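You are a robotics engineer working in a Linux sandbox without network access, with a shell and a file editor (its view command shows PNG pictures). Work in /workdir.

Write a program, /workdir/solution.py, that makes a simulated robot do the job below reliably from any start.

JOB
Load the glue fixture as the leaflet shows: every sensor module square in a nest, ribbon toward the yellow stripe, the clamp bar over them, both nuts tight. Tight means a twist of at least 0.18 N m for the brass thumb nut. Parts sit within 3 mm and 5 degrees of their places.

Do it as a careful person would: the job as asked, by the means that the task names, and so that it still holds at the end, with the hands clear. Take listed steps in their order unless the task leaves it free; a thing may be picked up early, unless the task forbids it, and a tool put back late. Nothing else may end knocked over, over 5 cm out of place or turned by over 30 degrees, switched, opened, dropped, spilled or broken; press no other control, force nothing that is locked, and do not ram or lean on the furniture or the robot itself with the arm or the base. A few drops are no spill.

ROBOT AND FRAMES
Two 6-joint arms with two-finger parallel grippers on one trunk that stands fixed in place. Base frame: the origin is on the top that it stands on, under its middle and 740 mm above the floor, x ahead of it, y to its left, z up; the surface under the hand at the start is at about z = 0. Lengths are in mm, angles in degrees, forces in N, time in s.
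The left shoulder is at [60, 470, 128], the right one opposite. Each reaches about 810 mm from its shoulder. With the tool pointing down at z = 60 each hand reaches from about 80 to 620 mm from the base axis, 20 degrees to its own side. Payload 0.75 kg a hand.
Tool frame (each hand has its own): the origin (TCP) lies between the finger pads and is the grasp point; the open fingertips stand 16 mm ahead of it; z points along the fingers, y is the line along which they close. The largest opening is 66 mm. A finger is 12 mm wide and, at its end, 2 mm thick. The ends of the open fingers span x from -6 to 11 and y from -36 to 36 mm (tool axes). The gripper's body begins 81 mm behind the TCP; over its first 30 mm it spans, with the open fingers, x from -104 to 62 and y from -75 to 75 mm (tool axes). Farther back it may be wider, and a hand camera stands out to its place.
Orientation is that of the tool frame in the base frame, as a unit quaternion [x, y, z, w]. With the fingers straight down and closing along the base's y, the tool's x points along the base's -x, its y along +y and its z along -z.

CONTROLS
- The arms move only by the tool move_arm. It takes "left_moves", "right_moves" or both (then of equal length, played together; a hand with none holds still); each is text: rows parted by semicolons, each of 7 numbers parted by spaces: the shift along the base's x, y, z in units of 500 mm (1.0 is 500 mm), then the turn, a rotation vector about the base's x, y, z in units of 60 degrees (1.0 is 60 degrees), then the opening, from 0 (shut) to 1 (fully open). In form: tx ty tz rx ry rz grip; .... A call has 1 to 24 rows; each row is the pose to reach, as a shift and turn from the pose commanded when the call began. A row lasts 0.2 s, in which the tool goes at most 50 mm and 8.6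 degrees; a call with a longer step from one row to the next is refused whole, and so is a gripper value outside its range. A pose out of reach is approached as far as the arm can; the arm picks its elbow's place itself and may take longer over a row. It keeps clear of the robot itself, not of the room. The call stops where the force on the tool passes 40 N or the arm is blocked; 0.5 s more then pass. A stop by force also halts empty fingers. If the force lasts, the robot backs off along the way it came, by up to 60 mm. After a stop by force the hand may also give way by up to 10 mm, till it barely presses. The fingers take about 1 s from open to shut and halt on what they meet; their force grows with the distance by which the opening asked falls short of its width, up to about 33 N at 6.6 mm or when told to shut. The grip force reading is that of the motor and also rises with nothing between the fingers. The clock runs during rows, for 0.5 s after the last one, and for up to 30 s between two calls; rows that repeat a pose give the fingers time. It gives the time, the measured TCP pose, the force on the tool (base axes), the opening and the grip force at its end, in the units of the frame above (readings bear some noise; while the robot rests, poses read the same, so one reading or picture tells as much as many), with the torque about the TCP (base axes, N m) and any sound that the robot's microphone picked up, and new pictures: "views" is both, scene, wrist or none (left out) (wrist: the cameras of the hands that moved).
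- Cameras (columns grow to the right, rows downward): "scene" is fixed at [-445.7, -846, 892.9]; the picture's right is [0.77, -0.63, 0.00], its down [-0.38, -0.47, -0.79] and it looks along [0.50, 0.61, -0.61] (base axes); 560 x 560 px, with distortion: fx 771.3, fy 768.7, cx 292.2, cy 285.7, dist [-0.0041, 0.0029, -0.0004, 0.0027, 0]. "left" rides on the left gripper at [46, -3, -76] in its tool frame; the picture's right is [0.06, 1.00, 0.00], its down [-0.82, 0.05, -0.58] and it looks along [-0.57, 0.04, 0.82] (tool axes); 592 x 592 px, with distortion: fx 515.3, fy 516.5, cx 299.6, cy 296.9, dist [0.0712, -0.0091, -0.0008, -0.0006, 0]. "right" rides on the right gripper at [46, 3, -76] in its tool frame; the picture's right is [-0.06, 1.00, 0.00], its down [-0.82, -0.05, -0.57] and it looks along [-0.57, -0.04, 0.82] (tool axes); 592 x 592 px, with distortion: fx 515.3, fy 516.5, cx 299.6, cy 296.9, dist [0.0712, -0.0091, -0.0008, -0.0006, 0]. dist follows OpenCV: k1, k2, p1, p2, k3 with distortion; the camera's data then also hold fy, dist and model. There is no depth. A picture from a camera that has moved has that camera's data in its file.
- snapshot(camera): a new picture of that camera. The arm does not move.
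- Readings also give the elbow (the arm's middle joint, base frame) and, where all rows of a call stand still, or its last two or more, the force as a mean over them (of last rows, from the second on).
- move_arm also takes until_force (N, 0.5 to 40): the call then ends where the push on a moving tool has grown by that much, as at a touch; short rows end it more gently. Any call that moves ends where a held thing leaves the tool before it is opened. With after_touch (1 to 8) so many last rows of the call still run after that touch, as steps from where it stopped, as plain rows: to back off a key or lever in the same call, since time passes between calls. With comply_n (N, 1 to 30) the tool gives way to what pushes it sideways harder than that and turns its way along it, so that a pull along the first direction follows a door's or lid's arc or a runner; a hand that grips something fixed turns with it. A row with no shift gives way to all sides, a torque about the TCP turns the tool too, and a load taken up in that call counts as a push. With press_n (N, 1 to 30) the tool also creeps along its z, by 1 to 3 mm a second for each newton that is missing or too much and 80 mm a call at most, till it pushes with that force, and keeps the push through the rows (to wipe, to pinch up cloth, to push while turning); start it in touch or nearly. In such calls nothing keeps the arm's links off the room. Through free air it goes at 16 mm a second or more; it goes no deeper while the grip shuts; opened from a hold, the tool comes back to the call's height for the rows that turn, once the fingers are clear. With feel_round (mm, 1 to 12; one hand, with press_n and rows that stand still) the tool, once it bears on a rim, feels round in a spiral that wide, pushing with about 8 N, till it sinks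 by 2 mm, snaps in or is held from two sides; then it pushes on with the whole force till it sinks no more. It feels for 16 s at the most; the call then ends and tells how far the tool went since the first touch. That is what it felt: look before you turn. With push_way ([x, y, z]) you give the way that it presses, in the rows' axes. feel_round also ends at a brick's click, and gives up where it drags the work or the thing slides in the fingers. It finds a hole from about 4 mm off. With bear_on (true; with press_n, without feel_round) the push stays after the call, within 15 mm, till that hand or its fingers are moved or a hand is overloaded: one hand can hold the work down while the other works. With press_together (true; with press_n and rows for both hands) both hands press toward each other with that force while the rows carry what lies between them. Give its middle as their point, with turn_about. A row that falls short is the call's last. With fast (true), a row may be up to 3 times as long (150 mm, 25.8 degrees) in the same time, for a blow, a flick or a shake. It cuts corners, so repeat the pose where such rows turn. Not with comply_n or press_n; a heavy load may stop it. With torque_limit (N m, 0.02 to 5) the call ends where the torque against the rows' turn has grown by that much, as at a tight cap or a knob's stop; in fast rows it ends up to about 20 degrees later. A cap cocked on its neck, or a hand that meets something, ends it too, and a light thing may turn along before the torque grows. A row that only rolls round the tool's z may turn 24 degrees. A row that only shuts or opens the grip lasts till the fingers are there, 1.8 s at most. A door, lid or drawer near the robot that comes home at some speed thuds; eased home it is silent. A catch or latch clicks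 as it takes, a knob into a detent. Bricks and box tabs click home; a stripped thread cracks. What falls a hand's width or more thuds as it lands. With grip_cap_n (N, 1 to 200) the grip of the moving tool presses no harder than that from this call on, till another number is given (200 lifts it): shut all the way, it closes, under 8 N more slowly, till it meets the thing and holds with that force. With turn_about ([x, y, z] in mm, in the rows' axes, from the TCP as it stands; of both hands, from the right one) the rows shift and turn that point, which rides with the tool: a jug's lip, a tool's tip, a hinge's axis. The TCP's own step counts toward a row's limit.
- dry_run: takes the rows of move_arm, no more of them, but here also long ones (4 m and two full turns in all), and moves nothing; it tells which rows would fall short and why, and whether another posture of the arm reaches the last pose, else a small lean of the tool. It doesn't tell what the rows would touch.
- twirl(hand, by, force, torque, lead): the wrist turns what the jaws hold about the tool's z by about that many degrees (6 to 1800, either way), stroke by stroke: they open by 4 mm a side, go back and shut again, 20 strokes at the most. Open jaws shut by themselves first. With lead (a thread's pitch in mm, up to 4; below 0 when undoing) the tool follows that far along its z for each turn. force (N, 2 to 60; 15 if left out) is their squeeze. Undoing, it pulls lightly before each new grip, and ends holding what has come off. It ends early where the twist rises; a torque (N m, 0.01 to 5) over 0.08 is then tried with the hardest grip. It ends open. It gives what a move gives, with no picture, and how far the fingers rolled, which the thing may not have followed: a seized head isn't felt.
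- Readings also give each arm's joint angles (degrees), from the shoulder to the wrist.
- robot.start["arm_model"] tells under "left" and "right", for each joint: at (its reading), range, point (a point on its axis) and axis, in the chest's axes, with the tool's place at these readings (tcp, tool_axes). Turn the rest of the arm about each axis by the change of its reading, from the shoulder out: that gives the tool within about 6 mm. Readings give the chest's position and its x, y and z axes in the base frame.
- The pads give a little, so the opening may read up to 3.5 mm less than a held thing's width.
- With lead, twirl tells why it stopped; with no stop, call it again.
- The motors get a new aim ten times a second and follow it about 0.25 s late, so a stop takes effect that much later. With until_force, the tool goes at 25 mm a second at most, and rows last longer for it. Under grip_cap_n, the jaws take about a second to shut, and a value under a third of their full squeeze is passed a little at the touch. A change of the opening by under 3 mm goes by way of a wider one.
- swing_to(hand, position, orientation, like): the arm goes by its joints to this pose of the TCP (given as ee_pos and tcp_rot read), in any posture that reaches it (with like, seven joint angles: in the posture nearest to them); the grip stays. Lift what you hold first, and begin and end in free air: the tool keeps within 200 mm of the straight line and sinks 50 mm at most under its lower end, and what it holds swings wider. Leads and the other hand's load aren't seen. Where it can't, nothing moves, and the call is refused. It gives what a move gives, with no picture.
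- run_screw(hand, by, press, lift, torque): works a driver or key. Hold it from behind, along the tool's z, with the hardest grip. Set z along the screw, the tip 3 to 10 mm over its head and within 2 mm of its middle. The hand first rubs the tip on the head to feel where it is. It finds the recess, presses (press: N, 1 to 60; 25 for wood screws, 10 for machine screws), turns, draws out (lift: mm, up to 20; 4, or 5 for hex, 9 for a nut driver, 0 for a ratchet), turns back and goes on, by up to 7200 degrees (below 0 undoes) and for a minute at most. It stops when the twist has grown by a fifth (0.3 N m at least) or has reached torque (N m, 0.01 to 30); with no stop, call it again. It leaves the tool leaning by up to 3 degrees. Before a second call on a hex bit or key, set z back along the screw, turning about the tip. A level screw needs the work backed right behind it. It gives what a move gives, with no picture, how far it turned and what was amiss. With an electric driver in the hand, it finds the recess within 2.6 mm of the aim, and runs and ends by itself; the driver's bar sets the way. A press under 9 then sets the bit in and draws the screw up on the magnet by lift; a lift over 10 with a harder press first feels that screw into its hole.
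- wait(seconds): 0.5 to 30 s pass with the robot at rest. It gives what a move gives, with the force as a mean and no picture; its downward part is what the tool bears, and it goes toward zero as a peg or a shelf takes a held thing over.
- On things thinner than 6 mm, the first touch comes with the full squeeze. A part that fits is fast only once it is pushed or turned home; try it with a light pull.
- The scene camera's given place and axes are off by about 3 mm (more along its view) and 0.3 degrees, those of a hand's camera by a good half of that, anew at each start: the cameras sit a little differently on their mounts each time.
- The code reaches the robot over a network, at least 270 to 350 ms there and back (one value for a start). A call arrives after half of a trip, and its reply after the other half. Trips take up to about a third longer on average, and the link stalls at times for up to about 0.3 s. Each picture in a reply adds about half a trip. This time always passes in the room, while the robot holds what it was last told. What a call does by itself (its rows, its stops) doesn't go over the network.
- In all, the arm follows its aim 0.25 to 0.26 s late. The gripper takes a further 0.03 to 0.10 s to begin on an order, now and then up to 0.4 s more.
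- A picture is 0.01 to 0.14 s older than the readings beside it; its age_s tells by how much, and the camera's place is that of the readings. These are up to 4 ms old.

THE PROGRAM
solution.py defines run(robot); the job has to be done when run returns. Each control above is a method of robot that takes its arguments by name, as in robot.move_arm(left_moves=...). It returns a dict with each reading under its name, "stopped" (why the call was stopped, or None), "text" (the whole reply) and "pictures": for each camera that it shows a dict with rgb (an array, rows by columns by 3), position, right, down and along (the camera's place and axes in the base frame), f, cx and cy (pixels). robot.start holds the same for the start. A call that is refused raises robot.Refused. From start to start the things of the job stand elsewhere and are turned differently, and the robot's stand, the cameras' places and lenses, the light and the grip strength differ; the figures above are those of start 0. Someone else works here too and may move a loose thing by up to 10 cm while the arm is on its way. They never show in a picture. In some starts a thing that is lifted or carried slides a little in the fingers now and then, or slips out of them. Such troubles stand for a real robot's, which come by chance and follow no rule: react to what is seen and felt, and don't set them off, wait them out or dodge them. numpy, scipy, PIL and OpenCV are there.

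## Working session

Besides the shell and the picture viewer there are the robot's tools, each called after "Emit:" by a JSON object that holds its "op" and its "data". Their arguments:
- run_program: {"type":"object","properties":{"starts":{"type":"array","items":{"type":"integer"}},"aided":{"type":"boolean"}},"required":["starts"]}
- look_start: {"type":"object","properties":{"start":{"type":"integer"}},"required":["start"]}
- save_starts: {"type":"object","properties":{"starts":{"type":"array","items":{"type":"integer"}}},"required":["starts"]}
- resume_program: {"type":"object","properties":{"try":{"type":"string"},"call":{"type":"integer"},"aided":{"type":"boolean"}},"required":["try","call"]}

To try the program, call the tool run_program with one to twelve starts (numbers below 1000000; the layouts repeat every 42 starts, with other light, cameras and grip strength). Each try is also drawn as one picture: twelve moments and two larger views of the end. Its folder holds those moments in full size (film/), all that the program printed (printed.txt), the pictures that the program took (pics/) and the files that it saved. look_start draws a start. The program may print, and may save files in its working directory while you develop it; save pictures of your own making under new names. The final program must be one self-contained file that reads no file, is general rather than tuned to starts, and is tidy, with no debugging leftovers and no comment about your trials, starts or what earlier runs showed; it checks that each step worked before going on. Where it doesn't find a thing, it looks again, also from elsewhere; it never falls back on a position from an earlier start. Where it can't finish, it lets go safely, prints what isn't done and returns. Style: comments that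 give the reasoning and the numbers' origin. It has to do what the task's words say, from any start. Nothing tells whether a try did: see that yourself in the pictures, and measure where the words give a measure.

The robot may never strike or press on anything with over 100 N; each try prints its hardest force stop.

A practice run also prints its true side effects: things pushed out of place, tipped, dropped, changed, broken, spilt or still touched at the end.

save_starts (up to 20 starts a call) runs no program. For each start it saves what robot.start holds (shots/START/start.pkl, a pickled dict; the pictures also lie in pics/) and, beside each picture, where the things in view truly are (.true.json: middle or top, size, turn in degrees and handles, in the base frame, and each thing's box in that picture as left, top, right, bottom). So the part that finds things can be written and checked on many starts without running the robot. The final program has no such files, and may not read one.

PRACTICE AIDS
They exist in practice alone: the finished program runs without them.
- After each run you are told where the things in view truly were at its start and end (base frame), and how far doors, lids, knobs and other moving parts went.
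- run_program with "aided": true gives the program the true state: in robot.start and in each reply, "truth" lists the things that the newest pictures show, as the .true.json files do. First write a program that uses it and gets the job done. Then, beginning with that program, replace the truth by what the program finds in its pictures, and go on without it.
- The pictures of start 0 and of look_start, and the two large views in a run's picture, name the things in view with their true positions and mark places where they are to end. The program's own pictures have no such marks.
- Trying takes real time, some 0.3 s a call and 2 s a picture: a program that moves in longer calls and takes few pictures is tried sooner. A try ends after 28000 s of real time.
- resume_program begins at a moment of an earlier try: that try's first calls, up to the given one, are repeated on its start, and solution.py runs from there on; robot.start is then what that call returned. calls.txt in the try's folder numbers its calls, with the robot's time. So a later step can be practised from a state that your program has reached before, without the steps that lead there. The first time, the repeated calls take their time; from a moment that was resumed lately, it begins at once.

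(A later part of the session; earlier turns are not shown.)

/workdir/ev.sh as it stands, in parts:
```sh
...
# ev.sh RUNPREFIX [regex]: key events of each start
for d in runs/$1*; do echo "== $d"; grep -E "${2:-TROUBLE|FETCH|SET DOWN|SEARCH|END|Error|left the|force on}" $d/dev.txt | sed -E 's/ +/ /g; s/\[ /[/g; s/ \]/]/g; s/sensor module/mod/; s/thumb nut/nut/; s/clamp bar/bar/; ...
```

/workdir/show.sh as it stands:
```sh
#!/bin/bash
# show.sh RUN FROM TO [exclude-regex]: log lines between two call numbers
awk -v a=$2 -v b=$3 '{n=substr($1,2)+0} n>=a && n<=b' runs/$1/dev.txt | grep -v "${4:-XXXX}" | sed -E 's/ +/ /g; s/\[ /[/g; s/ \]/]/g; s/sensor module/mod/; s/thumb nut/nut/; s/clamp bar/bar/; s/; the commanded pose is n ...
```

Emit:
{"op": "run_program", "data": {"starts": [2,3,4,7,8,10,11,12,14,15,16,17], "aided": true}}

```text
start 2: the program ran to its end; ended at 1367 s after 580 calls; force stops 0; side effects: none; picture: runs/022_start2/film.png
truly, at the start (base frame, mm): sensor module middle [375.0, 18.0, 14.0], turned -121.0 degrees; sensor module middle [355.0, -114.0, 14.0], turned 90.0 degrees; sensor module middle [262.0, -76.0, 33.0], turned -81.0 degrees; clamp bar middle [353.0, -317.0, 4.0], turned -116.0 degrees; brass thumb nut middle [439.0, -73.0, 8.0], turned -99.0 degrees; brass thumb nut middle [179.0, -239.0, 8.0], turned -40.0 degrees; leaflet middle [570.0, -10.0, 133.0], turned -90.0 degrees; blue carrier tray middle [260.0, 235.0, 4.0], turned -90.0 degrees
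truly, at the end (base frame, mm): sensor module middle [261.0, 25.0, 30.0], turned 0.0 degrees; sensor module middle [260.0, -25.0, 30.0], turned 0.0 degrees; sensor module middle [260.0, -125.0, 30.0], turned 0.0 degrees; sensor module middle [260.0, -75.0, 30.0], turned 0.0 degrees; clamp bar middle [260.0, -50.0, 32.0], turned -90.0 degrees; brass thumb nut middle [260.0, 68.0, 43.0], turned -2.0 degrees; brass thumb nut middle [260.0, -168.0, 43.0], turned -4.0 degrees; blue carrier tray middle [260.0, 235.0, 4.0], turned -90.0 degrees

start 3: the program ran to its end; ended at 921 s after 430 calls; force stops 15, the hardest at 60 N; side effects: gf nut is still touched; picture: runs/022_start3/film.png
truly, at the start (base frame, mm): sensor module middle [70.0, 246.0, 14.0], turned -90.0 degrees; sensor module middle [304.0, 150.0, 14.0], turned 56.0 degrees; sensor module middle [326.0, 24.0, 14.0], turned 54.0 degrees; sensor module middle [210.0, 83.0, 32.0], turned -80.0 degrees; clamp bar middle [229.0, -323.0, 4.0], turned 108.0 degrees; brass thumb nut middle [372.0, -163.0, 8.0], turned 0.0 degrees; brass thumb nut middle [118.0, -96.0, 8.0], turned -93.0 degrees; leaflet middle [495.0, 200.0, 133.0], turned -97.0 degrees; blue carrier tray middle [210.0, 385.0, 4.0], turned -90.0 degrees
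truly, at the end (base frame, mm): sensor module middle [210.0, 176.0, 30.0], turned 0.0 degrees; sensor module middle [210.0, 124.0, 30.0], turned 0.0 degrees; sensor module middle [210.0, 25.0, 30.0], turned 0.0 degrees; sensor module middle [210.0, 75.0, 30.0], turned 0.0 degrees; clamp bar middle [210.0, 99.0, 32.0], turned -90.0 degrees; brass thumb nut middle [210.0, 218.0, 64.0], turned -65.0 degrees; brass thumb nut middle [210.0, 218.0, 49.0], turned 45.0 degrees; blue carrier tray middle [210.0, 385.0, 4.0], turned -90.0 degrees; leaflet middle [495.0, 200.0, 133.0], turned -97.0 degrees
measured one)
Trying anew: the left arm was stopped (stopped in row 4 (left hand): the force on the tool passed its limit at 59 N (the readings are from after the stop); the commanded pose is now the measured one)
Trying anew: the left arm was stopped (stopped in row 4 (left hand): the force on the tool passed its limit at 52 N (the readings are from after the stop); the commanded pose is now the measured one)
Trying anew: the left arm was stopped (stopped in row 4 (left hand): the force on the tool passed its limit at 49 N (the readings are from after the stop); the commanded pose is now the measured one)
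Trying anew: the left arm was stopped (stopped in row 4 (left hand): the force on the tool passed its limit at 55 N (the readings are from after the stop); the commanded pose is now the measured one)
Trying anew: the left arm was stopped (stopped in row 4 (left hand): the force on the tool passed its limit at 46 N (the readings are from after the stop); the commanded pose is now the measured one)
Trying anew: the left arm was stopped (stopped in row 4 (left hand): the force on the tool passed its limit at 46 N (the readings are from after the stop); the commanded pose is now the measured one)
Trying anew: the left arm was stopped (stopped in row 4 (left hand): the force on the tool passed its limit at 55 N (the readings are from after the stop); the commanded pose is now the measured one)
Trying anew: the left arm was stopped (stopped in row 4 (left hand): the force on the tool passed its limit at 45 N (the readings are from after the stop); the commanded pose is now the measured one)
Trying anew: the left arm was stopped (stopped in row 4 (left hand): the force on the tool passed its limit at 47 N (the readings are from after the stop); the commanded pose is now the measured one)
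Stopped, since a thumb nut is not in its place. Not done: thumb nut
While withdrawing: the left arm was stopped (stopped in row 4 (left hand): the force on the tool passed its limit at 53 N (the readings are from after the stop); the commanded pose is now the measured one)
While withdrawing: the left arm was stopped (stopped in row 4 (left hand): the force on the tool passed its limit at 45 N (the readings are from after the stop); the commanded pose is now the measured one)
While withdrawing: the left arm was stopped (stopped in row 4 (left hand): the force on the tool passed its limit at 47 N (the readings are from after the stop); the commanded pose is now the measured one)

start 4: the program ran to its end; ended at 1176 s after 541 calls; force stops 0; side effects: none; picture: runs/022_start4/film.png
truly, at the start (base frame, mm): sensor module middle [378.0, 343.0, 14.0], turned -103.0 degrees; sensor module middle [149.0, 121.0, 14.0], turned 120.0 degrees; sensor module middle [369.0, 217.0, 14.0], turned -47.0 degrees; sensor module middle [262.0, -76.0, 33.0], turned -81.0 degrees; clamp bar middle [237.0, -478.0, 4.0], turned -60.0 degrees; brass thumb nut middle [293.0, -303.0, 8.0], turned -42.0 degrees; brass thumb nut middle [143.0, -255.0, 8.0], turned -77.0 degrees; leaflet middle [527.0, -8.0, 133.0], turned -87.0 degrees; blue carrier tray middle [260.0, 235.0, 4.0], turned -90.0 degrees
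truly, at the end (base frame, mm): sensor module middle [260.0, 26.0, 30.0], turned 0.0 degrees; sensor module middle [261.0, -75.0, 30.0], turned 0.0 degrees; sensor module middle [261.0, -26.0, 30.0], turned 0.0 degrees; sensor module middle [260.0, -125.0, 30.0], turned 1.0 degrees; clamp bar middle [260.0, -51.0, 32.0], turned -90.0 degrees; brass thumb nut middle [260.0, -168.0, 43.0], turned 23.0 degrees; brass thumb nut middle [260.0, 68.0, 43.0], turned -43.0 degrees; blue carrier tray middle [260.0, 235.0, 4.0], turned -90.0 degrees
Trying anew: the thumb nut is not where it was

start 7: the program ran to its end; ended at 2067 s after 900 calls; force stops 1, the hardest at 43 N; side effects: none; picture: runs/022_start7/film.png
truly, at the start (base frame, mm): sensor module middle [379.0, 374.0, 14.0], turned 126.0 degrees; sensor module middle [103.0, 150.0, 14.0], turned -99.0 degrees; sensor module middle [343.0, 71.0, 14.0], turned 164.0 degrees; sensor module middle [262.0, 24.0, 33.0], turned -81.0 degrees; clamp bar middle [297.0, -258.0, 4.0], turned 81.0 degrees; brass thumb nut middle [136.0, -114.0, 8.0], turned -10.0 degrees; brass thumb nut middle [355.0, -52.0, 8.0], turned 9.0 degrees; leaflet middle [546.0, -61.0, 133.0], turned -97.0 degrees; blue carrier tray middle [260.0, 335.0, 4.0], turned -90.0 degrees
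truly, at the end (base frame, mm): sensor module middle [259.0, 125.0, 30.0], turned 0.0 degrees; sensor module middle [260.0, 75.0, 30.0], turned 0.0 degrees; sensor module middle [260.0, 24.0, 30.0], turned 0.0 degrees; sensor module middle [261.0, -26.0, 30.0], turned 0.0 degrees; clamp bar middle [260.0, 50.0, 32.0], turned -90.0 degrees; brass thumb nut middle [263.0, 163.0, 58.0], turned -82.0 degrees; brass thumb nut middle [260.0, 168.0, 43.0], turned 135.0 degrees; blue carrier tray middle [260.0, 335.0, 4.0], turned -90.0 degrees
Trying anew: the thumb nut does not come tight
Trying anew: the thumb nut does not come tight
Trying anew: the thumb nut lay loose on its stud
Trying anew: the left arm was stopped (stopped in row 4 (left hand): the held thing left the tool; the commanded pose is now the measured one)
Trying anew: the left arm was stopped (stopped in row 4 (left hand): the force on the tool passed its limit at 43 N (the readings are from after the stop); the commanded pose is now the measured one)
Trying anew: the left arm was stopped (stopped in row 2 (left hand): the held thing left the tool; the commanded pose is now the measured one)
Trying anew: a thumb nut is nowhere to be seen
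Trying anew: a thumb nut is nowhere to be seen
Stopped, since a thumb nut is not in its place. Not done: thumb nut

start 8: the program did not end by itself; ended at 115 s after 34 calls; force stops 0; side effects: none; picture: runs/022_start8/film.png
truly, at the start (base frame, mm): sensor module middle [279.0, 2.0, 14.0], turned 158.0 degrees; sensor module middle [54.0, 243.0, 14.0], turned 65.0 degrees; sensor module middle [367.0, 269.0, 14.0], turned 89.0 degrees; sensor module middle [211.0, 82.0, 32.0], turned -85.0 degrees; clamp bar middle [278.0, -261.0, 4.0], turned -89.0 degrees; brass thumb nut middle [44.0, 89.0, 8.0], turned 133.0 degrees; brass thumb nut middle [166.0, -254.0, 8.0], turned -39.0 degrees; leaflet middle [496.0, -37.0, 133.0], turned -109.0 degrees; blue carrier tray middle [210.0, 385.0, 4.0], turned -90.0 degrees
truly, at the end (base frame, mm): sensor module middle [279.0, 2.0, 14.0], turned 158.0 degrees; sensor module middle [54.0, 243.0, 14.0], turned 65.0 degrees; sensor module middle [367.0, 269.0, 14.0], turned 89.0 degrees; sensor module middle [211.0, 82.0, 32.0], turned -85.0 degrees; clamp bar middle [278.0, -261.0, 4.0], turned -89.0 degrees; brass thumb nut middle [44.0, 89.0, 8.0], turned 133.0 degrees; brass thumb nut middle [166.0, -254.0, 8.0], turned -39.0 degrees; leaflet middle [496.0, -37.0, 133.0], turned -109.0 degrees; blue carrier tray middle [210.0, 385.0, 4.0], turned -90.0 degrees

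start 10: the program ran to its end; ended at 722 s after 265 calls; force stops 0; side effects: none; picture: runs/022_start10/film.png
truly, at the start (base frame, mm): sensor module middle [315.0, 299.0, 14.0], turned 41.0 degrees; sensor module middle [273.0, 187.0, 14.0], turned -70.0 degrees; sensor module middle [396.0, 126.0, 14.0], turned -32.0 degrees; sensor module middle [262.0, -76.0, 33.0], turned -81.0 degrees; clamp bar middle [307.0, -403.0, 4.0], turned -91.0 degrees; brass thumb nut middle [232.0, -300.0, 8.0], turned -117.0 degrees; brass thumb nut middle [149.0, -119.0, 8.0], turned -54.0 degrees; blue carrier tray middle [185.0, 262.0, 4.0], turned -70.0 degrees; leaflet middle [564.0, -44.0, 133.0], turned -82.0 degrees
truly, at the end (base frame, mm): sensor module middle [260.0, 25.0, 30.0], turned 0.0 degrees; sensor module middle [259.0, -24.0, 30.0], turned 0.0 degrees; sensor module middle [260.0, -76.0, 30.0], turned 0.0 degrees; sensor module middle [261.0, -124.0, 30.0], turned 0.0 degrees; clamp bar middle [329.0, -200.0, 10.0], turned -91.0 degrees; brass thumb nut middle [232.0, -300.0, 8.0], turned -117.0 degrees; brass thumb nut middle [149.0, -119.0, 8.0], turned -54.0 degrees; blue carrier tray middle [185.0, 262.0, 4.0], turned -70.0 degrees
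Trying anew: there is no room to grip the sensor module that way
Trying anew: the right arm was stopped (stopped in row 10 (right hand): the held thing left the tool; the commanded pose is now the measured one)
Trying anew: the clamp bar is not where it was
Trying anew: the clamp bar is not where it was
Trying anew: the clamp bar is not where it was
Trying anew: the clamp bar is not where it was
Trying anew: the clamp bar is not where it was
Trying anew: the clamp bar is not where it was
Trying anew: the clamp bar is not where it was
Trying anew: the clamp bar is not where it was
Trying anew: the clamp bar is not where it was
Trying anew: the clamp bar is not where it was
Stopped, since a clamp bar is not in its place. Not done: clamp bar, thumb nut

start 11: the program ran to its end; ended at 1707 s after 721 calls; force stops 6, the hardest at 46 N; side effects: none; picture: runs/022_start11/film.png
truly, at the start (base frame, mm): sensor module middle [352.0, 5.0, 14.0], turned -11.0 degrees; sensor module middle [155.0, 205.0, 14.0], turned -127.0 degrees; sensor module middle [404.0, 216.0, 14.0], turned -114.0 degrees; sensor module middle [262.0, -126.0, 33.0], turned -81.0 degrees; clamp bar middle [357.0, -409.0, 4.0], turned -14.0 degrees; brass thumb nut middle [253.0, -286.0, 8.0], turned -105.0 degrees; brass thumb nut middle [149.0, -296.0, 8.0], turned -65.0 degrees; blue carrier tray middle [260.0, 185.0, 4.0], turned -90.0 degrees; leaflet middle [529.0, -48.0, 133.0], turned -91.0 degrees
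truly, at the end (base frame, mm): 
Trying anew: the fingers did not shut on the sensor module as they should
Trying anew: the sensor module is not where it was
Trying anew: the right arm was stopped (stopped in row 10 (right hand): the held thing left the tool; the commanded pose is now the measured one)
Trying anew: the right arm was stopped (stopped in row 7 (right hand): the force on the tool passed its limit at 44 N (the readings are from after the stop); the commanded pose is now the measured one)
Trying anew: the left arm was stopped (stopped in row 4 (left hand): the force on the tool passed its limit at 43 N (the readings are from after the stop); the commanded pose is now the measured one)
Trying anew: the left arm was stopped (stopped in row 11 (left hand): the force on the tool passed its limit at 45 N (the readings are from after the stop); the commanded pose is now the measured one)
Trying anew: the left arm was stopped (stopped in row 4 (left hand): the force on the tool passed its limit at 43 N (the readings are from after the stop); the commanded pose is now the measured one)
Trying anew: the left arm was stopped (stopped in row 4 (left hand): the force on the tool passed its limit at 40 N (the readings are from after the stop); the commanded pose is now the measured one)
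Trying anew: the left arm was stopped (stopped in row 1 (left hand): the held thing left the tool; the commanded pose is now the measured one)
Trying anew: the thumb nut does not sit in the fingers as it should
Trying anew: the thumb nut is not where it was
Trying anew: the thumb nut is not where it was
Trying anew: the left arm was stopped (stopped in row 5 (left hand): the force on the tool passed its limit at 46 N (the readings are from after the stop); the commanded pose is now the measured one)
Trying anew: the thumb nut is not where it was
Trying anew: the thumb nut does not show as it should
Trying anew: the thumb nut does not show as it should
Stopped, since a thumb nut is not in its place. Not done: thumb nut

start 12: the simulator could not run this start; take another

start 14: the program ran to its end; ended at 1593 s after 702 calls; force stops 0; side effects: none; picture: runs/022_start14/film.png
truly, at the start (base frame, mm): sensor module middle [298.0, 312.0, 14.0], turned -10.0 degrees; sensor module middle [68.0, 181.0, 14.0], turned -178.0 degrees; sensor module middle [274.0, -42.0, 14.0], turned 74.0 degrees; sensor module middle [162.0, -26.0, 33.0], turned -81.0 degrees; clamp bar middle [250.0, -327.0, 4.0], turned -80.0 degrees; brass thumb nut middle [109.0, -193.0, 8.0], turned 20.0 degrees; brass thumb nut middle [75.0, -322.0, 8.0], turned -40.0 degrees; blue carrier tray middle [160.0, 285.0, 4.0], turned -90.0 degrees; leaflet middle [477.0, -60.0, 133.0], turned -90.0 degrees
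truly, at the end (base frame, mm): sensor module middle [160.0, 76.0, 30.0], turned 0.0 degrees; sensor module middle [160.0, 26.0, 30.0], turned 0.0 degrees; sensor module middle [161.0, -74.0, 30.0], turned 0.0 degrees; sensor module middle [160.0, -25.0, 30.0], turned 0.0 degrees; clamp bar middle [161.0, 1.0, 32.0], turned -90.0 degrees; brass thumb nut middle [160.0, 118.0, 43.0], turned -130.0 degrees; brass thumb nut middle [160.0, -118.0, 43.0], turned -41.0 degrees; blue carrier tray middle [160.0, 285.0, 4.0], turned -90.0 degrees

start 15: the program ran to its end; ended at 1362 s after 603 calls; force stops 0; side effects: none; picture: runs/022_start15/film.png
truly, at the start (base frame, mm): sensor module middle [390.0, 119.0, 14.0], turned -157.0 degrees; sensor module middle [352.0, 182.0, 14.0], turned 90.0 degrees; sensor module middle [147.0, -23.0, 14.0], turned 156.0 degrees; sensor module middle [262.0, 24.0, 33.0], turned -81.0 degrees; clamp bar middle [372.0, -143.0, 4.0], turned 76.0 degrees; brass thumb nut middle [241.0, -372.0, 8.0], turned 170.0 degrees; brass thumb nut middle [254.0, -182.0, 8.0], turned 26.0 degrees; leaflet middle [584.0, 57.0, 133.0], turned -81.0 degrees; blue carrier tray middle [260.0, 335.0, 4.0], turned -90.0 degrees
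truly, at the end (base frame, mm): sensor module middle [261.0, 74.0, 30.0], turned 0.0 degrees; sensor module middle [260.0, 125.0, 30.0], turned 0.0 degrees; sensor module middle [259.0, -26.0, 30.0], turned 0.0 degrees; sensor module middle [259.0, 26.0, 30.0], turned 0.0 degrees; clamp bar middle [260.0, 50.0, 32.0], turned -90.0 degrees; brass thumb nut middle [260.0, -68.0, 43.0], turned -124.0 degrees; brass thumb nut middle [260.0, 168.0, 43.0], turned -86.0 degrees; blue carrier tray middle [260.0, 335.0, 4.0], turned -90.0 degrees
Trying anew: the sensor module is not where it was

start 16: the program ran to its end; ended at 754 s after 294 calls; force stops 0; side effects: none; picture: runs/022_start16/film.png
truly, at the start (base frame, mm): sensor module middle [301.0, 80.0, 14.0], turned -2.0 degrees; sensor module middle [69.0, 160.0, 14.0], turned 166.0 degrees; sensor module middle [118.0, -36.0, 14.0], turned -180.0 degrees; sensor module middle [212.0, -142.0, 33.0], turned -80.0 degrees; clamp bar middle [355.0, -443.0, 4.0], turned -127.0 degrees; brass thumb nut middle [131.0, -288.0, 8.0], turned 84.0 degrees; brass thumb nut middle [295.0, -269.0, 8.0], turned 173.0 degrees; blue carrier tray middle [210.0, 185.0, 4.0], turned -90.0 degrees
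truly, at the end (base frame, mm): sensor module middle [210.0, -75.0, 30.0], turned 0.0 degrees; sensor module middle [210.0, -25.0, 30.0], turned 0.0 degrees; sensor module middle [210.0, -125.0, 30.0], turned 0.0 degrees; sensor module middle [210.0, -174.0, 30.0], turned 0.0 degrees; clamp bar middle [209.0, -101.0, 32.0], turned -90.0 degrees; brass thumb nut middle [131.0, -288.0, 8.0], turned 84.0 degrees; brass thumb nut middle [210.0, 18.0, 49.0], turned -94.0 degrees; blue carrier tray middle [210.0, 185.0, 4.0], turned -90.0 degrees
Trying anew: the right arm was stopped (stopped in row 10 (right hand): the held thing left the tool; the commanded pose is now the measured one)
Trying anew: no hand can get at the thumb nut
Trying anew: no hand can get at the thumb nut
Trying anew: no hand can get at the thumb nut
Trying anew: no hand can get at the thumb nut
Trying anew: no hand can get at the thumb nut
Trying anew: no hand can get at the thumb nut
Trying anew: no hand can get at the thumb nut
Trying anew: no hand can get at the thumb nut
Trying anew: no hand can get at the thumb nut
Trying anew: no hand can get at the thumb nut
Trying anew: no hand can get at the thumb nut
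Trying anew: no hand can get at the thumb nut
Trying anew: no hand can get at the thumb nut
Stopped, since a thumb nut is not in its place. Not done: thumb nut

start 17: the program ran to its end; ended at 952 s after 425 calls; force stops 13, the hardest at 77 N; side effects: gf nut is still touched; picture: runs/022_start17/film.png
truly, at the start (base frame, mm): sensor module middle [135.0, 121.0, 14.0], turned -130.0 degrees; sensor module middle [142.0, 195.0, 14.0], turned 170.0 degrees; sensor module middle [361.0, 298.0, 14.0], turned -91.0 degrees; sensor module middle [262.0, 24.0, 33.0], turned -81.0 degrees; clamp bar middle [327.0, -221.0, 4.0], turned 66.0 degrees; brass thumb nut middle [408.0, -3.0, 8.0], turned 143.0 degrees; brass thumb nut middle [116.0, -317.0, 8.0], turned -61.0 degrees; blue carrier tray middle [260.0, 335.0, 4.0], turned -90.0 degrees; leaflet middle [573.0, -1.0, 133.0], turned -80.0 degrees
truly, at the end (base frame, mm): sensor module middle [260.0, 26.0, 30.0], turned 0.0 degrees; sensor module middle [260.0, 75.0, 30.0], turned 0.0 degrees; sensor module middle [260.0, 125.0, 30.0], turned 0.0 degrees; sensor module middle [260.0, -25.0, 30.0], turned 0.0 degrees; clamp bar middle [260.0, 49.0, 32.0], turned -90.0 degrees; brass thumb nut middle [260.0, 168.0, 49.0], turned 2.0 degrees; brass thumb nut middle [259.0, 168.0, 64.0], turned -123.0 degrees; blue carrier tray middle [260.0, 335.0, 4.0], turned -90.0 degrees; leaflet middle [573.0, -1.0, 133.0], turned -80.0 degrees
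measured one)
Trying anew: the left arm was stopped (stopped in row 4 (left hand): the force on the tool passed its limit at 51 N (the readings are from after the stop); the commanded pose is now the measured one)
Trying anew: the left arm was stopped (stopped in row 4 (left hand): the force on the tool passed its limit at 46 N (the readings are from after the stop); the commanded pose is now the measured one)
Trying anew: the left arm was stopped (stopped in row 4 (left hand): the force on the tool passed its limit at 46 N (the readings are from after the stop); the commanded pose is now the measured one)
Trying anew: the left arm was stopped (stopped in row 4 (left hand): the force on the tool passed its limit at 58 N (the readings are from after the stop); the commanded pose is now the measured one)
Trying anew: the left arm was stopped (stopped in row 4 (left hand): the force on the tool passed its limit at 77 N (the readings are from after the stop); the commanded pose is now the measured one)
Trying anew: the left arm was stopped (stopped in row 4 (left hand): the force on the tool passed its limit at 51 N (the readings are from after the stop); the commanded pose is now the measured one)
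Trying anew: the left arm was stopped (stopped in row 4 (left hand): the force on the tool passed its limit at 46 N (the readings are from after the stop); the commanded pose is now the measured one)
Trying anew: the left arm was stopped (stopped in row 4 (left hand): the force on the tool passed its limit at 46 N (the readings are from after the stop); the commanded pose is now the measured one)
Trying anew: the left arm was stopped (stopped in row 4 (left hand): the force on the tool passed its limit at 51 N (the readings are from after the stop); the commanded pose is now the measured one)
Stopped, since a thumb nut is not in its place. Not done: thumb nut
While withdrawing: the left arm was stopped (stopped in row 4 (left hand): the force on the tool passed its limit at 46 N (the readings are from after the stop); the commanded pose is now the measured one)
While withdrawing: the left arm was stopped (stopped in row 4 (left hand): the force on the tool passed its limit at 46 N (the readings are from after the stop); the commanded pose is now the measured one)
While withdrawing: the left arm was stopped (stopped in row 4 (left hand): the force on the tool passed its limit at 47 N (the readings are from after the stop); the commanded pose is now the measured one)
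```

```bash
cd /workdir; cat runs/022_start8/printed.txt | tail; tail -20 runs/022_start8/dev.txt | cut -c1-200; tail -3 runs/022_start8/calls.txt; ls runs/022_start8 runs/022_start12
```

```text
32 110.0 s move_arm
33 113.4 s move_arm
34 114.4 s move_arm
runs/022_start12:
dev.txt
pics
printed.txt
solution.py

runs/022_start8:
calls.txt
dev.txt
film
film.png
pics
printed.txt
solution.py
```

```bash
cd /workdir && for s in 3 17; do echo == $s; grep -nE "PICK.*nut|SCREW|THREAD|SEATED.*nut|TROUBLE|roll" runs/022_start$s/dev.txt | sed -E 's/^[0-9]+://; s/ +/ /g; s/\[ /[/g' | cut -c1-135 | head -32; done
```

```text
== 3
[232 499s] TROUBLE Trying anew: the fixture does not show as it should
[282 599s] PICK left thumb nut [118.2 -92.5 1.3 -0.4 0.2 0. ] lean 0 width 25.5
[298 633s] SCREW [0. 118. 36. 0. 0. -150.]
[312 664s] roll -54 False twist -19.7 M 0.02 tips [2.8 117.3 47.5] tilt 1.3 w 24.5 lag [-0.3 0.1 -0.7] F [1.1, 0.6, 6.8]
[314 672s] roll 179 0.15 False twist 158.7 M -0.01 tips [-4.1 113.1 45.2] tilt 1.4 w 24.4 lag [0.4 0.4 -0.4] F [-5.5, 0.3, 13.4]
[316 676s] THREAD False [-3.5 113.5 51.6]
[335 716s] roll -58 False twist -16.4 M 0.52 tips [-8.2 122.4 39.7] tilt 6.3 w 21.4 lag [0.3 -1.8 -4.5] F [-6.8, 10.0, 11.2]
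[337 724s] roll 177 0.15 True twist 80.0 M 0.12 tips [6.3 125. 37.2] tilt 6.9 w 20.6 lag [0. 0. -0.] F [-0.3, 0.7, 4.4]
[339 727s] THREAD True [8.2 128.4 38.7]
[340 728s] TROUBLE Trying anew: the left arm was stopped (stopped in row 1 (left hand): the held thing left the tool; the commanded pos
[345 737s] PICK right thumb nut [371.1 -163.7 -2.6 0.3 0. -0. ] lean 0 width 25.5
[370 802s] PICK left thumb nut [122.6 31.9 1.2 0. 0. -0.2] lean 0 width 25.5
[382 832s] SCREW [0. 118. 36. 0. 0. -60.]
[403 884s] TROUBLE Trying anew: the left arm was stopped (stopped in row 5 (left hand): the force on the tool passed its limit at 45 N 
[405 887s] TROUBLE Trying anew: the left arm was stopped (stopped in row 4 (left hand): the force on the tool passed its limit at 60 N 
[407 890s] TROUBLE Trying anew: the left arm was stopped (stopped in row 4 (left hand): the force on the tool passed its limit at 54 N 
[409 892s] TROUBLE Trying anew: the left arm was stopped (stopped in row 4 (left hand): the force on the tool passed its limit at 59 N 
[411 895s] TROUBLE Trying anew: the left arm was stopped (stopped in row 4 (left hand): the force on the tool passed its limit at 52 N 
[413 898s] TROUBLE Trying anew: the left arm was stopped (stopped in row 4 (left hand): the force on the tool passed its limit at 49 N 
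[415 900s] TROUBLE Trying anew: the left arm was stopped (stopped in row 4 (left hand): the force on the tool passed its limit at 55 N 
[417 903s] TROUBLE Trying anew: the left arm was stopped (stopped in row 4 (left hand): the force on the tool passed its limit at 46 N 
[419 906s] TROUBLE Trying anew: the left arm was stopped (stopped in row 4 (left hand): the force on the tool passed its limit at 46 N 
[421 909s] TROUBLE Trying anew: the left arm was stopped (stopped in row 4 (left hand): the force on the tool passed its limit at 55 N 
[423 911s] TROUBLE Trying anew: the left arm was stopped (stopped in row 4 (left hand): the force on the tool passed its limit at 45 N 
[425 914s] TROUBLE Trying anew: the left arm was stopped (stopped in row 4 (left hand): the force on the tool passed its limit at 47 N 
[425 914s] TROUBLE Stopped, since a thumb nut is not in its place. Not done: thumb nut
[427 917s] TROUBLE While withdrawing: the left arm was stopped (stopped in row 4 (left hand): the force on the tool passed its limit at
[429 920s] TROUBLE While withdrawing: the left arm was stopped (stopped in row 4 (left hand): the force on the tool passed its limit at
[430 921s] TROUBLE While withdrawing: the left arm was stopped (stopped in row 4 (left hand): the force on the tool passed its limit at
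== 17
[206 502s] PICK right thumb nut [411.1 -7.1 -4. 0.2 0.2 -0. ] lean -12 width 25.5
[224 552s] TROUBLE Trying anew: the right arm was stopped (stopped in row 1 (right hand): the held thing left the tool; the commanded p
[229 564s] PICK right thumb nut [408.7 -16.1 -4.5 -0.3 -0.1 0. ] lean -12 width 25.5
[254 634s] PICK left thumb nut [148.9 3.7 0.4 0. 0. -60.8] lean 0 width 25.5
[268 668s] SCREW [0. 118. 36. 0. -0. -120.]
[297 727s] roll -53 False twist -17.9 M 0.31 tips [-8.1 121.7 44.4] tilt 1.4 w 21.3 lag [0.5 -1.4 -2.9] F [-4.3, 5.2, 10.1]
[299 734s] TROUBLE Trying anew: the left arm was stopped (stopped in row 11 (left hand): the held thing left the tool; the commanded po
[336 742s] PICK right thumb nut [114.7 -316.4 -3.6 -0.4 -0. -0. ] lean 0 width 25.5
[364 825s] PICK left thumb nut [118.4 0.4 0.6 0. 0. -31. ] lean 0 width 25.5
[376 855s] SCREW [0. 118. 36. 0. 0. -60.]
[402 919s] TROUBLE Trying anew: the left arm was stopped (stopped in row 4 (left hand): the force on the tool passed its limit at 41 N 
[404 922s] TROUBLE Trying anew: the left arm was stopped (stopped in row 4 (left hand): the force on the tool passed its limit at 51 N 
[406 925s] TROUBLE Trying anew: the left arm was stopped (stopped in row 4 (left hand): the force on the tool passed its limit at 46 N 
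[408 928s] TROUBLE Trying anew: the left arm was stopped (stopped in row 4 (left hand): the force on the tool passed its limit at 46 N 
[410 930s] TROUBLE Trying anew: the left arm was stopped (stopped in row 4 (left hand): the force on the tool passed its limit at 58 N 
[412 933s] TROUBLE Trying anew: the left arm was stopped (stopped in row 4 (left hand): the force on the tool passed its limit at 77 N 
[414 936s] TROUBLE Trying anew: the left arm was stopped (stopped in row 4 (left hand): the force on the tool passed its limit at 51 N 
[416 939s] TROUBLE Trying anew: the left arm was stopped (stopped in row 4 (left hand): the force on the tool passed its limit at 46 N 
[418 942s] TROUBLE Trying anew: the left arm was stopped (stopped in row 4 (left hand): the force on the tool passed its limit at 46 N 
[420 944s] TROUBLE Trying anew: the left arm was stopped (stopped in row 4 (left hand): the force on the tool passed its limit at 51 N 
[420 944s] TROUBLE Stopped, since a thumb nut is not in its place. Not done: thumb nut
[422 947s] TROUBLE While withdrawing: the left arm was stopped (stopped in row 4 (left hand): the force on the tool passed its limit at
[424 950s] TROUBLE While withdrawing: the left arm was stopped (stopped in row 4 (left hand): the force on the tool passed its limit at
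[425 952s] TROUBLE While withdrawing: the left arm was stopped (stopped in row 4 (left hand): the force on the tool passed its limit at
```

```bash
cd /workdir && free -g; ./show.sh 022_start17 285 303 "nudge from"; echo; ./show.sh 022_start3 305 341 "nudge from|fixture"
```

```text
               total        used        free      shared  buff/cache   available
Mem:               3           0           3           0           0           3
Swap:              0           0           0
[288 709s] settled [-0.6 -0.2 0.2 0. 0.2 -0.1]
[289 710s] nut 1.26/127 moved [-0. 0. 0. 0.1 0. -0.] at [0.7 118.2 46.4 0.3 -0.2 -119.9] true [1. 120. 46.5] yaw 14 tilt 1
[289 710s] fixture 0.91/263 [-0.2 0. -0.1 -0. 0.7 -0.1]
[289 710s] off_slot [0.8 10.4] rel [-0.5 0.6 10.4 0.3 0.1 0.1] tips [-3.5 -2.2 3.6]
[294 720s] settled [0.2 -0. 0. 0.2 0.2 0.]
[295 721s] nut 1.27/127 moved [-0. 0. -0. -0. 0. 0.] at [-0.3 118.1 46.5 0.1 -0.2 -120.] true [0. 120. 46.5] yaw 13 tilt 2
[295 721s] fixture 0.90/302 [0.2 0. 0.1 -0. 1. 0.]
[295 721s] off_slot [0.5 10.4] rel [0.2 -0.4 10.4 0.3 0. -0.1] tips [-3.5 -2.2 3.6]
[296 724s] pushed [-0.2 0.3 -0.9 0.2 -0. 0.1]
[297 727s] roll -53 False twist -17.9 M 0.31 tips [-8.1 121.7 44.4] tilt 1.4 w 21.3 lag [0.5 -1.4 -2.9] F [-4.3, 5.2, 10.1]
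[298 729s] pushed [-0.2 0.3 -4.8 0.4 0. -0.3]
[299 734s] move_arm stopped: stopped in row 11 (left hand): the held thing left the tool
[299 734s] TROUBLE Trying anew: the left arm was stopped (stopped in row 11 (left hand): the held thing left the tool)
[301 736s] opening 12 -> 12.0
[302 737s] SEARCH [array([271.8, 180.6, 42.8])]

[305 651s] slow [0. 0.3 0.1 0.1 0.4 -0.]
[306 653s] slow [-0.2 0.3 0.3 0. -0.1 0.]
[306 653s] nudge from [-0.2 0.6 0. 0.1 0.4 -0.]
[309 658s] settled [-0.1 0.1 -0.4 -0.1 0.3 0.1]
[310 659s] nut 1.32/126 moved [-0.1 -0.1 0.1 -0. 0.2 0.] at [0.4 117.9 46.9 0.7 0.1 -150.2] true [1. 117. 46.5] yaw 116 tilt 1
[310 659s] fixture 0.93/296 [-0.2 -0. 0.4 -0.1 0.5 -0.1]
[310 659s] off_slot [0.4 10.7] rel [-0.3 0.2 10.7 0.1 0.6 -0.1] tips [-1.7 -3.4 3.7]
[311 662s] pushed [-0.6 1. -2.1 0.2 0.1 0.1]
[312 664s] roll -54 False twist -19.7 M 0.02 tips [2.8 117.3 47.5] tilt 1.3 w 24.5 lag [-0.3 0.1 -0.7] F [1.1, 0.6, 6.8]
[313 666s] pushed [-1.9 2.8 -4.5 1. 0.6 -0.1]
[314 672s] roll 179 0.15 False twist 158.7 M -0.01 tips [-4.1 113.1 45.2] tilt 1.4 w 24.4 lag [0.4 0.4 -0.4] F [-5.5, 0.3, 13.4]
[316 676s] pushed [0. 0.3 0.4 -0.1 -0.1 -0.1]
[316 676s] THREAD False [-3.5 113.5 51.6]
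[319 684s] nut 1.47/126 moved [0.3 -0.2 2.6 -6. 0.6 0.1] at [-0. 116.4 69.9 -1.3 7.7 -149.9] true [1. 115. 70.5] yaw 107 tilt 6
[319 684s] fixture 0.94/352 [0.6 0.1 -0.1 -0. -0.4 0.1]
[319 684s] off_slot [1.7 34.] rel [1.1 1.4 34. -5.8 0.4 -0.2] tips [-2. -3.3 0.8]
[321 688s] nut 1.33/128 moved [-0.1 -0.1 0.2 -0.2 0.2 0.] at [-0.8 119.7 54.8 -0.2 0.9 -149.8] true [0. 119. 54.5] yaw 108 tilt 1
[321 688s] fixture 0.93/282 [-0.4 -0.1 0.1 -0. 0.3 -0.]
[321 688s] off_slot [1.9 18.8] rel [-0.4 -1.9 18.8 -0.7 0.1 0.2] tips [-1.9 -3.1 0.6]
[322 692s] slow [-0.8 -0.8 -0.7 0.2 0.3 -0.1]
[323 693s] slow [0.2 -0.2 -0.2 0. -0. 0.1]
[323 693s] nudge from [-0.6 -1. -0.5 0.2 0.2 -0.1]
[328 702s] settled [0.4 -0.7 0.2 0.3 -0.2 -0.4]
[329 703s] nut 1.41/128 moved [-0.2 -0.3 0.3 -0.2 0.3 0.] at [-0.3 118.8 46.7 -0.1 0.1 -149.6] true [0. 118. 46.5] yaw 108 tilt 1
[329 703s] fixture 0.92/280 [-0.1 -0.1 -0.1 0. 0.2 -0.]
[329 703s] off_slot [0.9 10.7] rel [-0.2 -0.9 10.7 -0.1 -0. 0.4] tips [-1.7 -2.9 0.2]
[329 703s] nudge from [0.3 -0.9 -0.2 -0. -0. -0.4]
[332 710s] settled [0.2 0. -0.6 0.3 0.1 0.1]
[333 711s] nut 1.41/128 moved [0.1 0.1 -0.1 0. -0.1 0.] at [-0.2 117.8 47. -0. -0.5 -150.1] true [1. 117. 46.5] yaw 107 tilt 1
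[333 711s] fixture 0.94/289 [-0. 0.2 0. -0. 0.1 0.]
[333 711s] off_slot [0.4 11.] rel [0.3 0.3 11. 0.4 -0.1 -0.1] tips [-1.8 -3. 0.3]
[334 714s] pushed [0.6 -0.3 -0.5 0. 0.1 0.]
[335 716s] roll -58 False twist -16.4 M 0.52 tips [-8.2 122.4 39.7] tilt 6.3 w 21.4 lag [0.3 -1.8 -4.5] F [-6.8, 10.0, 11.2]
[336 719s] pushed [0.8 -0.3 -4.4 0.3 0.2 -0.6]
[337 724s] move_arm stopped: stopped in row 12 (left hand): the torque grew by the amount asked
[337 724s] roll 177 0.15 True twist 80.0 M 0.12 tips [6.3 125. 37.2] tilt 6.9 w 20.6 lag [0. 0. -0.] F [-0.3, 0.7, 4.4]
[339 727s] pushed [-1.9 -3.3 5.5 -0.5 -0.3 -0.9]
[339 727s] THREAD True [8.2 128.4 38.7]
[340 728s] move_arm stopped: stopped in row 1 (left hand): the held thing left the tool
[340 728s] TROUBLE Trying anew: the left arm was stopped (stopped in row 1 (left hand): the held thing left the tool)
```

```bash
cd /workdir && grep -E "PICK.*nut|SCREW|THREAD|SEATED.*nut|TROUBLE|roll [0-9]" runs/022_start7/dev.txt | sed -E 's/^[0-9]+://; s/ +/ /g; s/\[ /[/g; s/ lag.*//' | cut -c1-135 | head -62
```

```text
[242 575s] PICK right thumb nut [360.8 -48.8 -3.8 0.2 -0.9 0. ] lean 0 width 25.5
[269 649s] PICK left thumb nut [118.4 0.9 -0.1 -0. -0. -149.5] lean 0 width 25.5
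[281 681s] SCREW [-0. 118. 36. 0. -0. 150.]
[319 760s] roll 180 0.15 False twist 159.8 M -0.05 tips [-3. 119.8 37.9] tilt 0.6 w 24.4
[321 763s] THREAD True [-3.8 120.3 40.7]
[332 793s] roll 319 0.08 False twist 160.2 M -0.05 tips [-0.2 117.8 40.9] tilt 0.6 w 24.8
[340 816s] roll 320 0.08 False twist 159.6 M -0.06 tips [-0.8 118.3 38.9] tilt 0.7 w 24.0
[350 842s] roll 320 0.08 False twist 160.0 M 0.01 tips [0.6 117.6 41.2] tilt 0.4 w 24.4
[358 864s] roll 319 0.08 False twist 160.2 M 0.03 tips [0.1 117.7 39.6] tilt 0.7 w 25.2
[368 891s] roll 320 0.08 False twist 159.7 M -0.01 tips [-0.2 117.9 41.2] tilt 0.3 w 24.6
[375 912s] roll 319 0.08 False twist 159.7 M -0.04 tips [0.3 117.8 41.4] tilt 0.5 w 24.4
[383 930s] roll 320 0.08 True twist -70.6 M 0.13 tips [-0.2 118.3 41.3] tilt 0.4 w 24.3
[391 946s] roll 14 0.27 False twist -59.3 M -0.31 tips [-0.9 118.2 44.1] tilt 0.3 w 24.6
[402 966s] roll 14 0.26363636363636367 False twist -43.1 M -0.06 tips [-1.3 118.2 41.7] tilt 0.9 w 25.0
[410 980s] roll 14 0.25727272727272726 False twist -29.9 M -0.19 tips [0.5 117.7 42.2] tilt 1.3 w 24.6
[420 999s] roll 14 0.2509090909090909 False twist -15.4 M -0.16 tips [-0.2 117.9 42.9] tilt 1.8 w 25.2
[429 1015s] roll 321 0.08 True twist -147.8 M 0.08 tips [-0.4 114.8 40.6] tilt 0.4 w 24.4
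[439 1034s] roll 14 0.24454545454545457 False twist -134.9 M -0.16 tips [-1.2 115.9 41.8] tilt 0.9 w 25.1
[446 1047s] roll 14 0.2381818181818182 False twist -120.6 M -0.24 tips [0.1 120.4 41.5] tilt 1.1 w 24.9
[455 1065s] roll 14 0.23181818181818184 False twist -108.3 M -0.17 tips [-2.2 116. 40.2] tilt 0.7 w 24.8
[463 1080s] roll 14 0.22545454545454546 False twist -93.6 M -0.12 tips [-2.1 117.3 41. ] tilt 0.4 w 24.4
[476 1104s] roll 319 0.08 True twist -143.8 M 0.08 tips [-0.6 114.7 42.6] tilt 0.9 w 24.6
[485 1121s] roll 14 0.21909090909090911 False twist -132.0 M -0.11 tips [-1.4 115.1 42. ] tilt 0.6 w 24.2
[492 1134s] roll 14 0.21272727272727274 False twist -118.1 M -0.19 tips [-1. 117.8 41.1] tilt 0.4 w 24.2
[500 1150s] roll 14 0.20636363636363636 False twist -103.2 M -0.12 tips [-2.6 116.3 41.7] tilt 1.0 w 24.9
[508 1166s] roll 14 0.2 False twist -90.6 M -0.19 tips [-1.3 117.7 41. ] tilt 0.2 w 24.3
[510 1169s] TROUBLE Trying anew: the thumb nut does not come tight
[524 1197s] roll 154 0.15 True twist 35.1 M 0.10 tips [-0.4 119.2 38.3] tilt 0.7 w 24.5
[526 1201s] THREAD True [-0.6 119.2 41.2]
[535 1218s] roll 319 0.08 True twist -147.0 M 0.07 tips [-0.4 117.2 40.8] tilt 0.3 w 24.6
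[540 1227s] roll 14 0.27 False twist -135.2 M -0.19 tips [-0.8 115.5 42.5] tilt 0.6 w 24.8
[550 1246s] roll 14 0.26363636363636367 False twist -120.4 M -0.12 tips [-0.2 118.5 41.9] tilt 0.2 w 24.3
[556 1258s] roll 14 0.25727272727272726 False twist -106.4 M -0.23 tips [-1.2 117. 42.1] tilt 0.8 w 24.4
[564 1273s] roll 14 0.2509090909090909 False twist -91.7 M -0.04 tips [-0.5 118. 42.6] tilt 0.6 w 24.7
[576 1295s] roll 321 0.08 True twist -144.0 M 0.02 tips [-0.4 117.4 42.1] tilt 0.3 w 24.5
[589 1319s] roll 14 0.24454545454545457 False twist -131.9 M -0.19 tips [-0.9 116. 42.5] tilt 0.5 w 24.7
[599 1338s] roll 14 0.2381818181818182 False twist -117.7 M -0.16 tips [0.5 120.1 42.6] tilt 0.6 w 24.3
[608 1356s] roll 14 0.23181818181818184 False twist -103.6 M -0.18 tips [-1.6 116.7 42.6] tilt 0.3 w 24.8
[615 1369s] roll 14 0.22545454545454546 False twist -88.9 M -0.07 tips [-0.7 117.9 41.2] tilt 0.4 w 24.4
[623 1382s] roll 321 0.08 True twist -144.1 M 0.08 tips [-0.5 117.9 41.8] tilt 0.9 w 24.3
[628 1392s] roll 14 0.21909090909090911 False twist -132.8 M -0.17 tips [-0.7 116. 43.1] tilt 0.9 w 25.1
[637 1409s] roll 14 0.21272727272727274 False twist -117.1 M -0.10 tips [-1.2 116.5 41.5] tilt 0.3 w 24.4
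[644 1423s] roll 14 0.20636363636363636 True twist -108.6 M 0.03 tips [-0.8 117.6 42.1] tilt 0.2 w 24.3
[653 1440s] roll 14 0.2 False twist -95.3 M -0.11 tips [-0.3 118.1 40.6] tilt 0.3 w 25.0
[655 1443s] TROUBLE Trying anew: the thumb nut does not come tight
[669 1472s] roll 93 0.15 True twist 69.1 M 0.07 tips [-0.4 119. 39.7] tilt 0.5 w 24.5
[671 1476s] THREAD False [-0.1 119.1 43.4]
[671 1476s] TROUBLE Trying anew: the thumb nut lay loose on its stud
[673 1479s] TROUBLE Trying anew: the left arm was stopped (stopped in row 4 (left hand): the held thing left the tool; the commanded po
[677 1486s] PICK right thumb nut [140.2 -113.6 -3.9 0.1 0. 0. ] lean 0 width 25.5
[703 1554s] PICK left thumb nut [119.8 0.3 0. 0. 0. 30.3] lean 0 width 25.5
[715 1585s] SCREW [0. 118. 36. -0. -0. -90.]
[734 1626s] TROUBLE Trying anew: the left arm was stopped (stopped in row 4 (left hand): the force on the tool passed its limit at 43 N
[748 1658s] PICK left thumb nut [171.7 160.3 0.2 0. 0. 0.6] lean 0 width 25.5
[759 1680s] SCREW [0. 118. 36. 0. 0. -60.]
[798 1784s] TROUBLE Trying anew: the left arm was stopped (stopped in row 2 (left hand): the held thing left the tool; the commanded po
[852 1928s] TROUBLE Trying anew: a thumb nut is nowhere to be seen
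[900 2067s] TROUBLE Trying anew: a thumb nut is nowhere to be seen
[900 2067s] TROUBLE Stopped, since a thumb nut is not in its place. Not done: thumb nut
```

```bash
cd /workdir && grep -E "PICK|SCREW|THREAD|SEATED.*nut|TROUBLE|roll -[0-9][0-9] |roll .* 0.15|ASIDE|SEARCH" runs/022_start11/dev.txt | sed -E 's/^[0-9]+://; s/ +/ /g; s/\[ /[/g; s/ lag.*//; s/Trying anew: //' | cut -c1-135 | head -62; ./show.sh 022_start11 28 70 "nudge from|fixture|slow" | head -30
```

```text
[33 146s] PICK right sensor module [261. -126.7 18.8 -0.2 -1.7 -82. ] lean 0 width 20.3
[70 247s] PICK right sensor module [351.5 3. 0.3 0.2 0.8 -11.6] lean 0 width 20.3
[82 274s] TROUBLE the fingers did not shut on the sensor module as they should
[84 278s] PICK right sensor module [351.8 1.9 0.6 0. 0. -12. ] lean 0 width 20.3
[119 348s] PICK left sensor module [157.5 201.1 -0.7 -0.9 -0.5 -127.5] lean 12 width 32.5
[154 422s] PICK left sensor module [410.3 210.1 -2.3 0.2 -1.7 -114.6] lean 0 width 20.3
[157 432s] TROUBLE the sensor module is not where it was
[157 432s] SEARCH [array([410.3, 210.1, -2.3])]
[159 440s] PICK left sensor module [341.6 271.6 -0.3 -1.4 -0.9 -116.1] lean 0 width 20.3
[208 545s] PICK right clamp bar [354.7 -410.5 0.2 -0.2 0.8 75.5] lean 0 width 45.8
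[261 650s] PICK right thumb nut [251.9 -288.1 -0.3 -0.8 0.2 -0. ] lean 0 width 25.5
[274 680s] SCREW [0. 118. 36. -0. -0. -150.]
[296 730s] TROUBLE the right arm was stopped (stopped in row 10 (right hand): the held thing left the tool; the commanded pose is now t
[299 734s] SEARCH [array([233.3, 23.4, 42.8])]
[335 744s] PICK right thumb nut [146.1 -295.4 -0.5 -0.3 0.3 0. ] lean 0 width 25.5
[351 793s] SCREW [0. 118. 36. -0. -0. -90.]
[365 826s] TROUBLE the right arm was stopped (stopped in row 7 (right hand): the force on the tool passed its limit at 44 N (the readin
[366 828s] PUT ASIDE
[380 869s] PICK left thumb nut [176.2 39.2 1.2 0. 0. -0. ] lean 0 width 25.5
[393 900s] SCREW [0. 118. 36. -0. -0. -90.]
[404 926s] TROUBLE the left arm was stopped (stopped in row 4 (left hand): the force on the tool passed its limit at 43 N (the readings
[405 927s] PUT ASIDE
[418 956s] PICK left thumb nut [170.7 -1.3 0.9 0. 0. -0.4] lean 0 width 25.5
[430 980s] SCREW [0. 118. 36. 0. 0. -60.]
[448 1022s] TROUBLE the left arm was stopped (stopped in row 11 (left hand): the force on the tool passed its limit at 45 N (the readin
[449 1022s] PUT ASIDE
[462 1051s] PICK left thumb nut [169.2 37.8 0.5 0. 0. -0.5] lean 0 width 25.5
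[474 1075s] SCREW [0. 118. 36. 0. -0. -120.]
[485 1100s] TROUBLE the left arm was stopped (stopped in row 4 (left hand): the force on the tool passed its limit at 43 N (the reading
[486 1101s] PUT ASIDE
[499 1132s] PICK left thumb nut [170. 36. -0.2 0. 0. -0.4] lean 0 width 25.5
[511 1154s] SCREW [0. 118. 36. -0. -0. -90.]
[530 1194s] TROUBLE the left arm was stopped (stopped in row 4 (left hand): the force on the tool passed its limit at 40 N (the reading
[531 1195s] PUT ASIDE
[544 1225s] PICK left thumb nut [168.9 37.4 0.1 0. 0. -0.7] lean 0 width 25.5
[556 1248s] SCREW [0. 118. 36. 0. 0. -60.]
[558 1252s] TROUBLE the left arm was stopped (stopped in row 1 (left hand): the held thing left the tool; the commanded pose is now the
[560 1254s] SEARCH [array([165.8, 36. , 65.2])]
[562 1260s] PICK left thumb nut [169.6 114.8 -2.1 -1.3 -0.4 0. ] lean 0 width 25.5
[574 1287s] TROUBLE the thumb nut does not sit in the fingers as it should
[575 1294s] PUT ASIDE
[589 1326s] PICK left thumb nut [168.6 117.9 -2.1 0. 0. -0.5] lean 0 width 25.5
[594 1339s] TROUBLE the thumb nut is not where it was
[595 1353s] SEARCH [array([167.1, 118.1, -4.7])]
[597 1358s] PICK left thumb nut [165.7 118.2 -1.1 -0. -0.1 0. ] lean 0 width 25.5
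[601 1368s] TROUBLE the thumb nut is not where it was
[602 1380s] SEARCH [array([167.3, 118.2, -5.2])]
[604 1384s] PICK left thumb nut [165.8 118.1 -1.5 -0. -0.2 0. ] lean 0 width 25.5
[620 1420s] SCREW [0. 118. 36. -0. -0. 90.]
[630 1443s] TROUBLE the left arm was stopped (stopped in row 5 (left hand): the force on the tool passed its limit at 46 N (the reading
[631 1444s] PUT ASIDE
[645 1475s] PICK right thumb nut [169.5 41.6 -2.5 0. 0. -0.2] lean 0 width 25.5
[651 1494s] TROUBLE the thumb nut is not where it was
[652 1510s] SEARCH [array([168.6, 41.2, -5.3])]
[655 1521s] PICK right thumb nut [168.9 40.5 -5.7 -0.3 -0. 0. ] lean 0 width 25.5
[668 1554s] SCREW [0. 118. 36. 0. 0. 120.]
[672 1568s] TROUBLE the thumb nut does not show as it should
[673 1577s] PUT ASIDE
[686 1611s] PICK right thumb nut [170.8 42.2 -2.5 0. 0. -0.1] lean 0 width 25.5
[701 1642s] SCREW [0. 118. 36. 0. 0. 90.]
[705 1657s] TROUBLE the thumb nut does not show as it should
[705 1657s] TROUBLE Stopped, since a thumb nut is not in its place. Not done: thumb nut
[33 146s] fixture [258.6 -100.7 0. 0. 0. -0.6] 0
[33 146s] leaflet [434. -46. 0. 0. 0. -2.] 0
[33 146s] tray [264. 183. 0. 0. 0. 177.] 0
[33 146s] mod [157.5 201.1 -0.7 -0.9 -0.5 -127.5] 63
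[33 146s] mod [410.3 210.1 -2.3 0.2 -1.7 -114.6] 68
[33 146s] mod [351.5 3. 0.3 0.2 0.8 -11.6] 98
[33 146s] mod [261. -126.7 18.8 -0.2 -1.7 -82.] 118
[33 146s] bar [354.7 -410.5 0.2 -0.2 0.8 75.5] 406
[33 146s] nut [251.9 -288.1 -0.3 -0.8 0.2 -0.] 34
[33 146s] nut [146.1 -295.4 -0.5 -0.3 0.3 0.] 39
[33 146s] offsets [1. 0.1 0.1 -1.9 -1.6 -1.4] [-0.6 0.2 0. 0.3 1. -2.7]
[33 146s] PICK right mod [261. -126.7 18.8 -0.2 -1.7 -82.] lean 0 width 20.3
[35 180s] fixture 0.91/1108 [0.6 0.5 -0.1 0.1 -0.3 -0.]
[35 180s] mod 0.79/221 moved [0.5 0. 1.3 0.1 -0.1 0.3] at [2.3 -26.2 20.2 -0. -0.2 -81.1] true [2. -26. 19.5] yaw -81 tilt 0
[35 180s] mod 0.79/221 moved [0. -0. 0. -0. 0. 0.] at [2.3 -26.2 20.2 -0. -0.2 -81.1] true [2. -26. 19.5] yaw -81 tilt 0
[37 184s] fixture 0.91/1098 [-0.1 -0.2 -0.2 -0. 0.1 -0.]
[37 184s] mod 0.87/253 moved [0.1 0.1 0.2 0.4 -0.1 -0.] at [2.3 -26.2 20.3 0.3 -0.3 -81.1] true [2. -26. 19.5] yaw -81 tilt 0
[37 184s] mod 0.87/253 moved [-0. -0. -0. -0. 0. -0.] at [2.3 -26.2 20.3 0.3 -0.3 -81.1] true [2. -26. 19.5] yaw -81 tilt 0
[38 187s] slow [0.4 0.6 0.8 0.2 -0.3 -0.2]
[39 189s] slow [0.7 -1.2 -0.2 -0.1 0.2 -0.2]
[40 191s] slow [0.2 -0.3 -0.8 -0. -0. -0.]
[40 191s] nudge from [0.9 -1.5 -1.1 -0.1 0.2 -0.2]
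[45 200s] settled [-1.1 -0.1 -0.3 0.1 0.6 0.2]
[46 202s] opening 0 -> 20.8
[48 205s] mod 0.82/324 moved [-0.2 0. 0.1 -0.3 0.1 -0.3] at [2. -27.3 29.3 -0.3 -0.1 -81.3] true [2. -27. 28.5] yaw -81 tilt 0
[48 205s] fixture 0.88/762 [0.2 0.1 -0.1 0. -0.1 0.]
[48 205s] INSERT [0. -75. 16. 0. 0. 0.] q [60.3 15.7 104.2 -0.5 60.1 -37.8]
[51 212s] mod 0.70/279 moved [0. -0.1 0. -0.3 0.2 -0.] at [1.9 -73.9 60. -0.4 0.4 -0.3] true [1. -74. 59.5] yaw 0 tilt 1
[51 212s] fixture 0.86/460 [-0.1 0.5 0.2 0.2 -0.1 -0.1]
[51 212s] off_slot [2.3 44.2] rel [2.1 0.7 44. -0.5 0.4 -0.3] tips [-0.6 -0.1 6.5]
```

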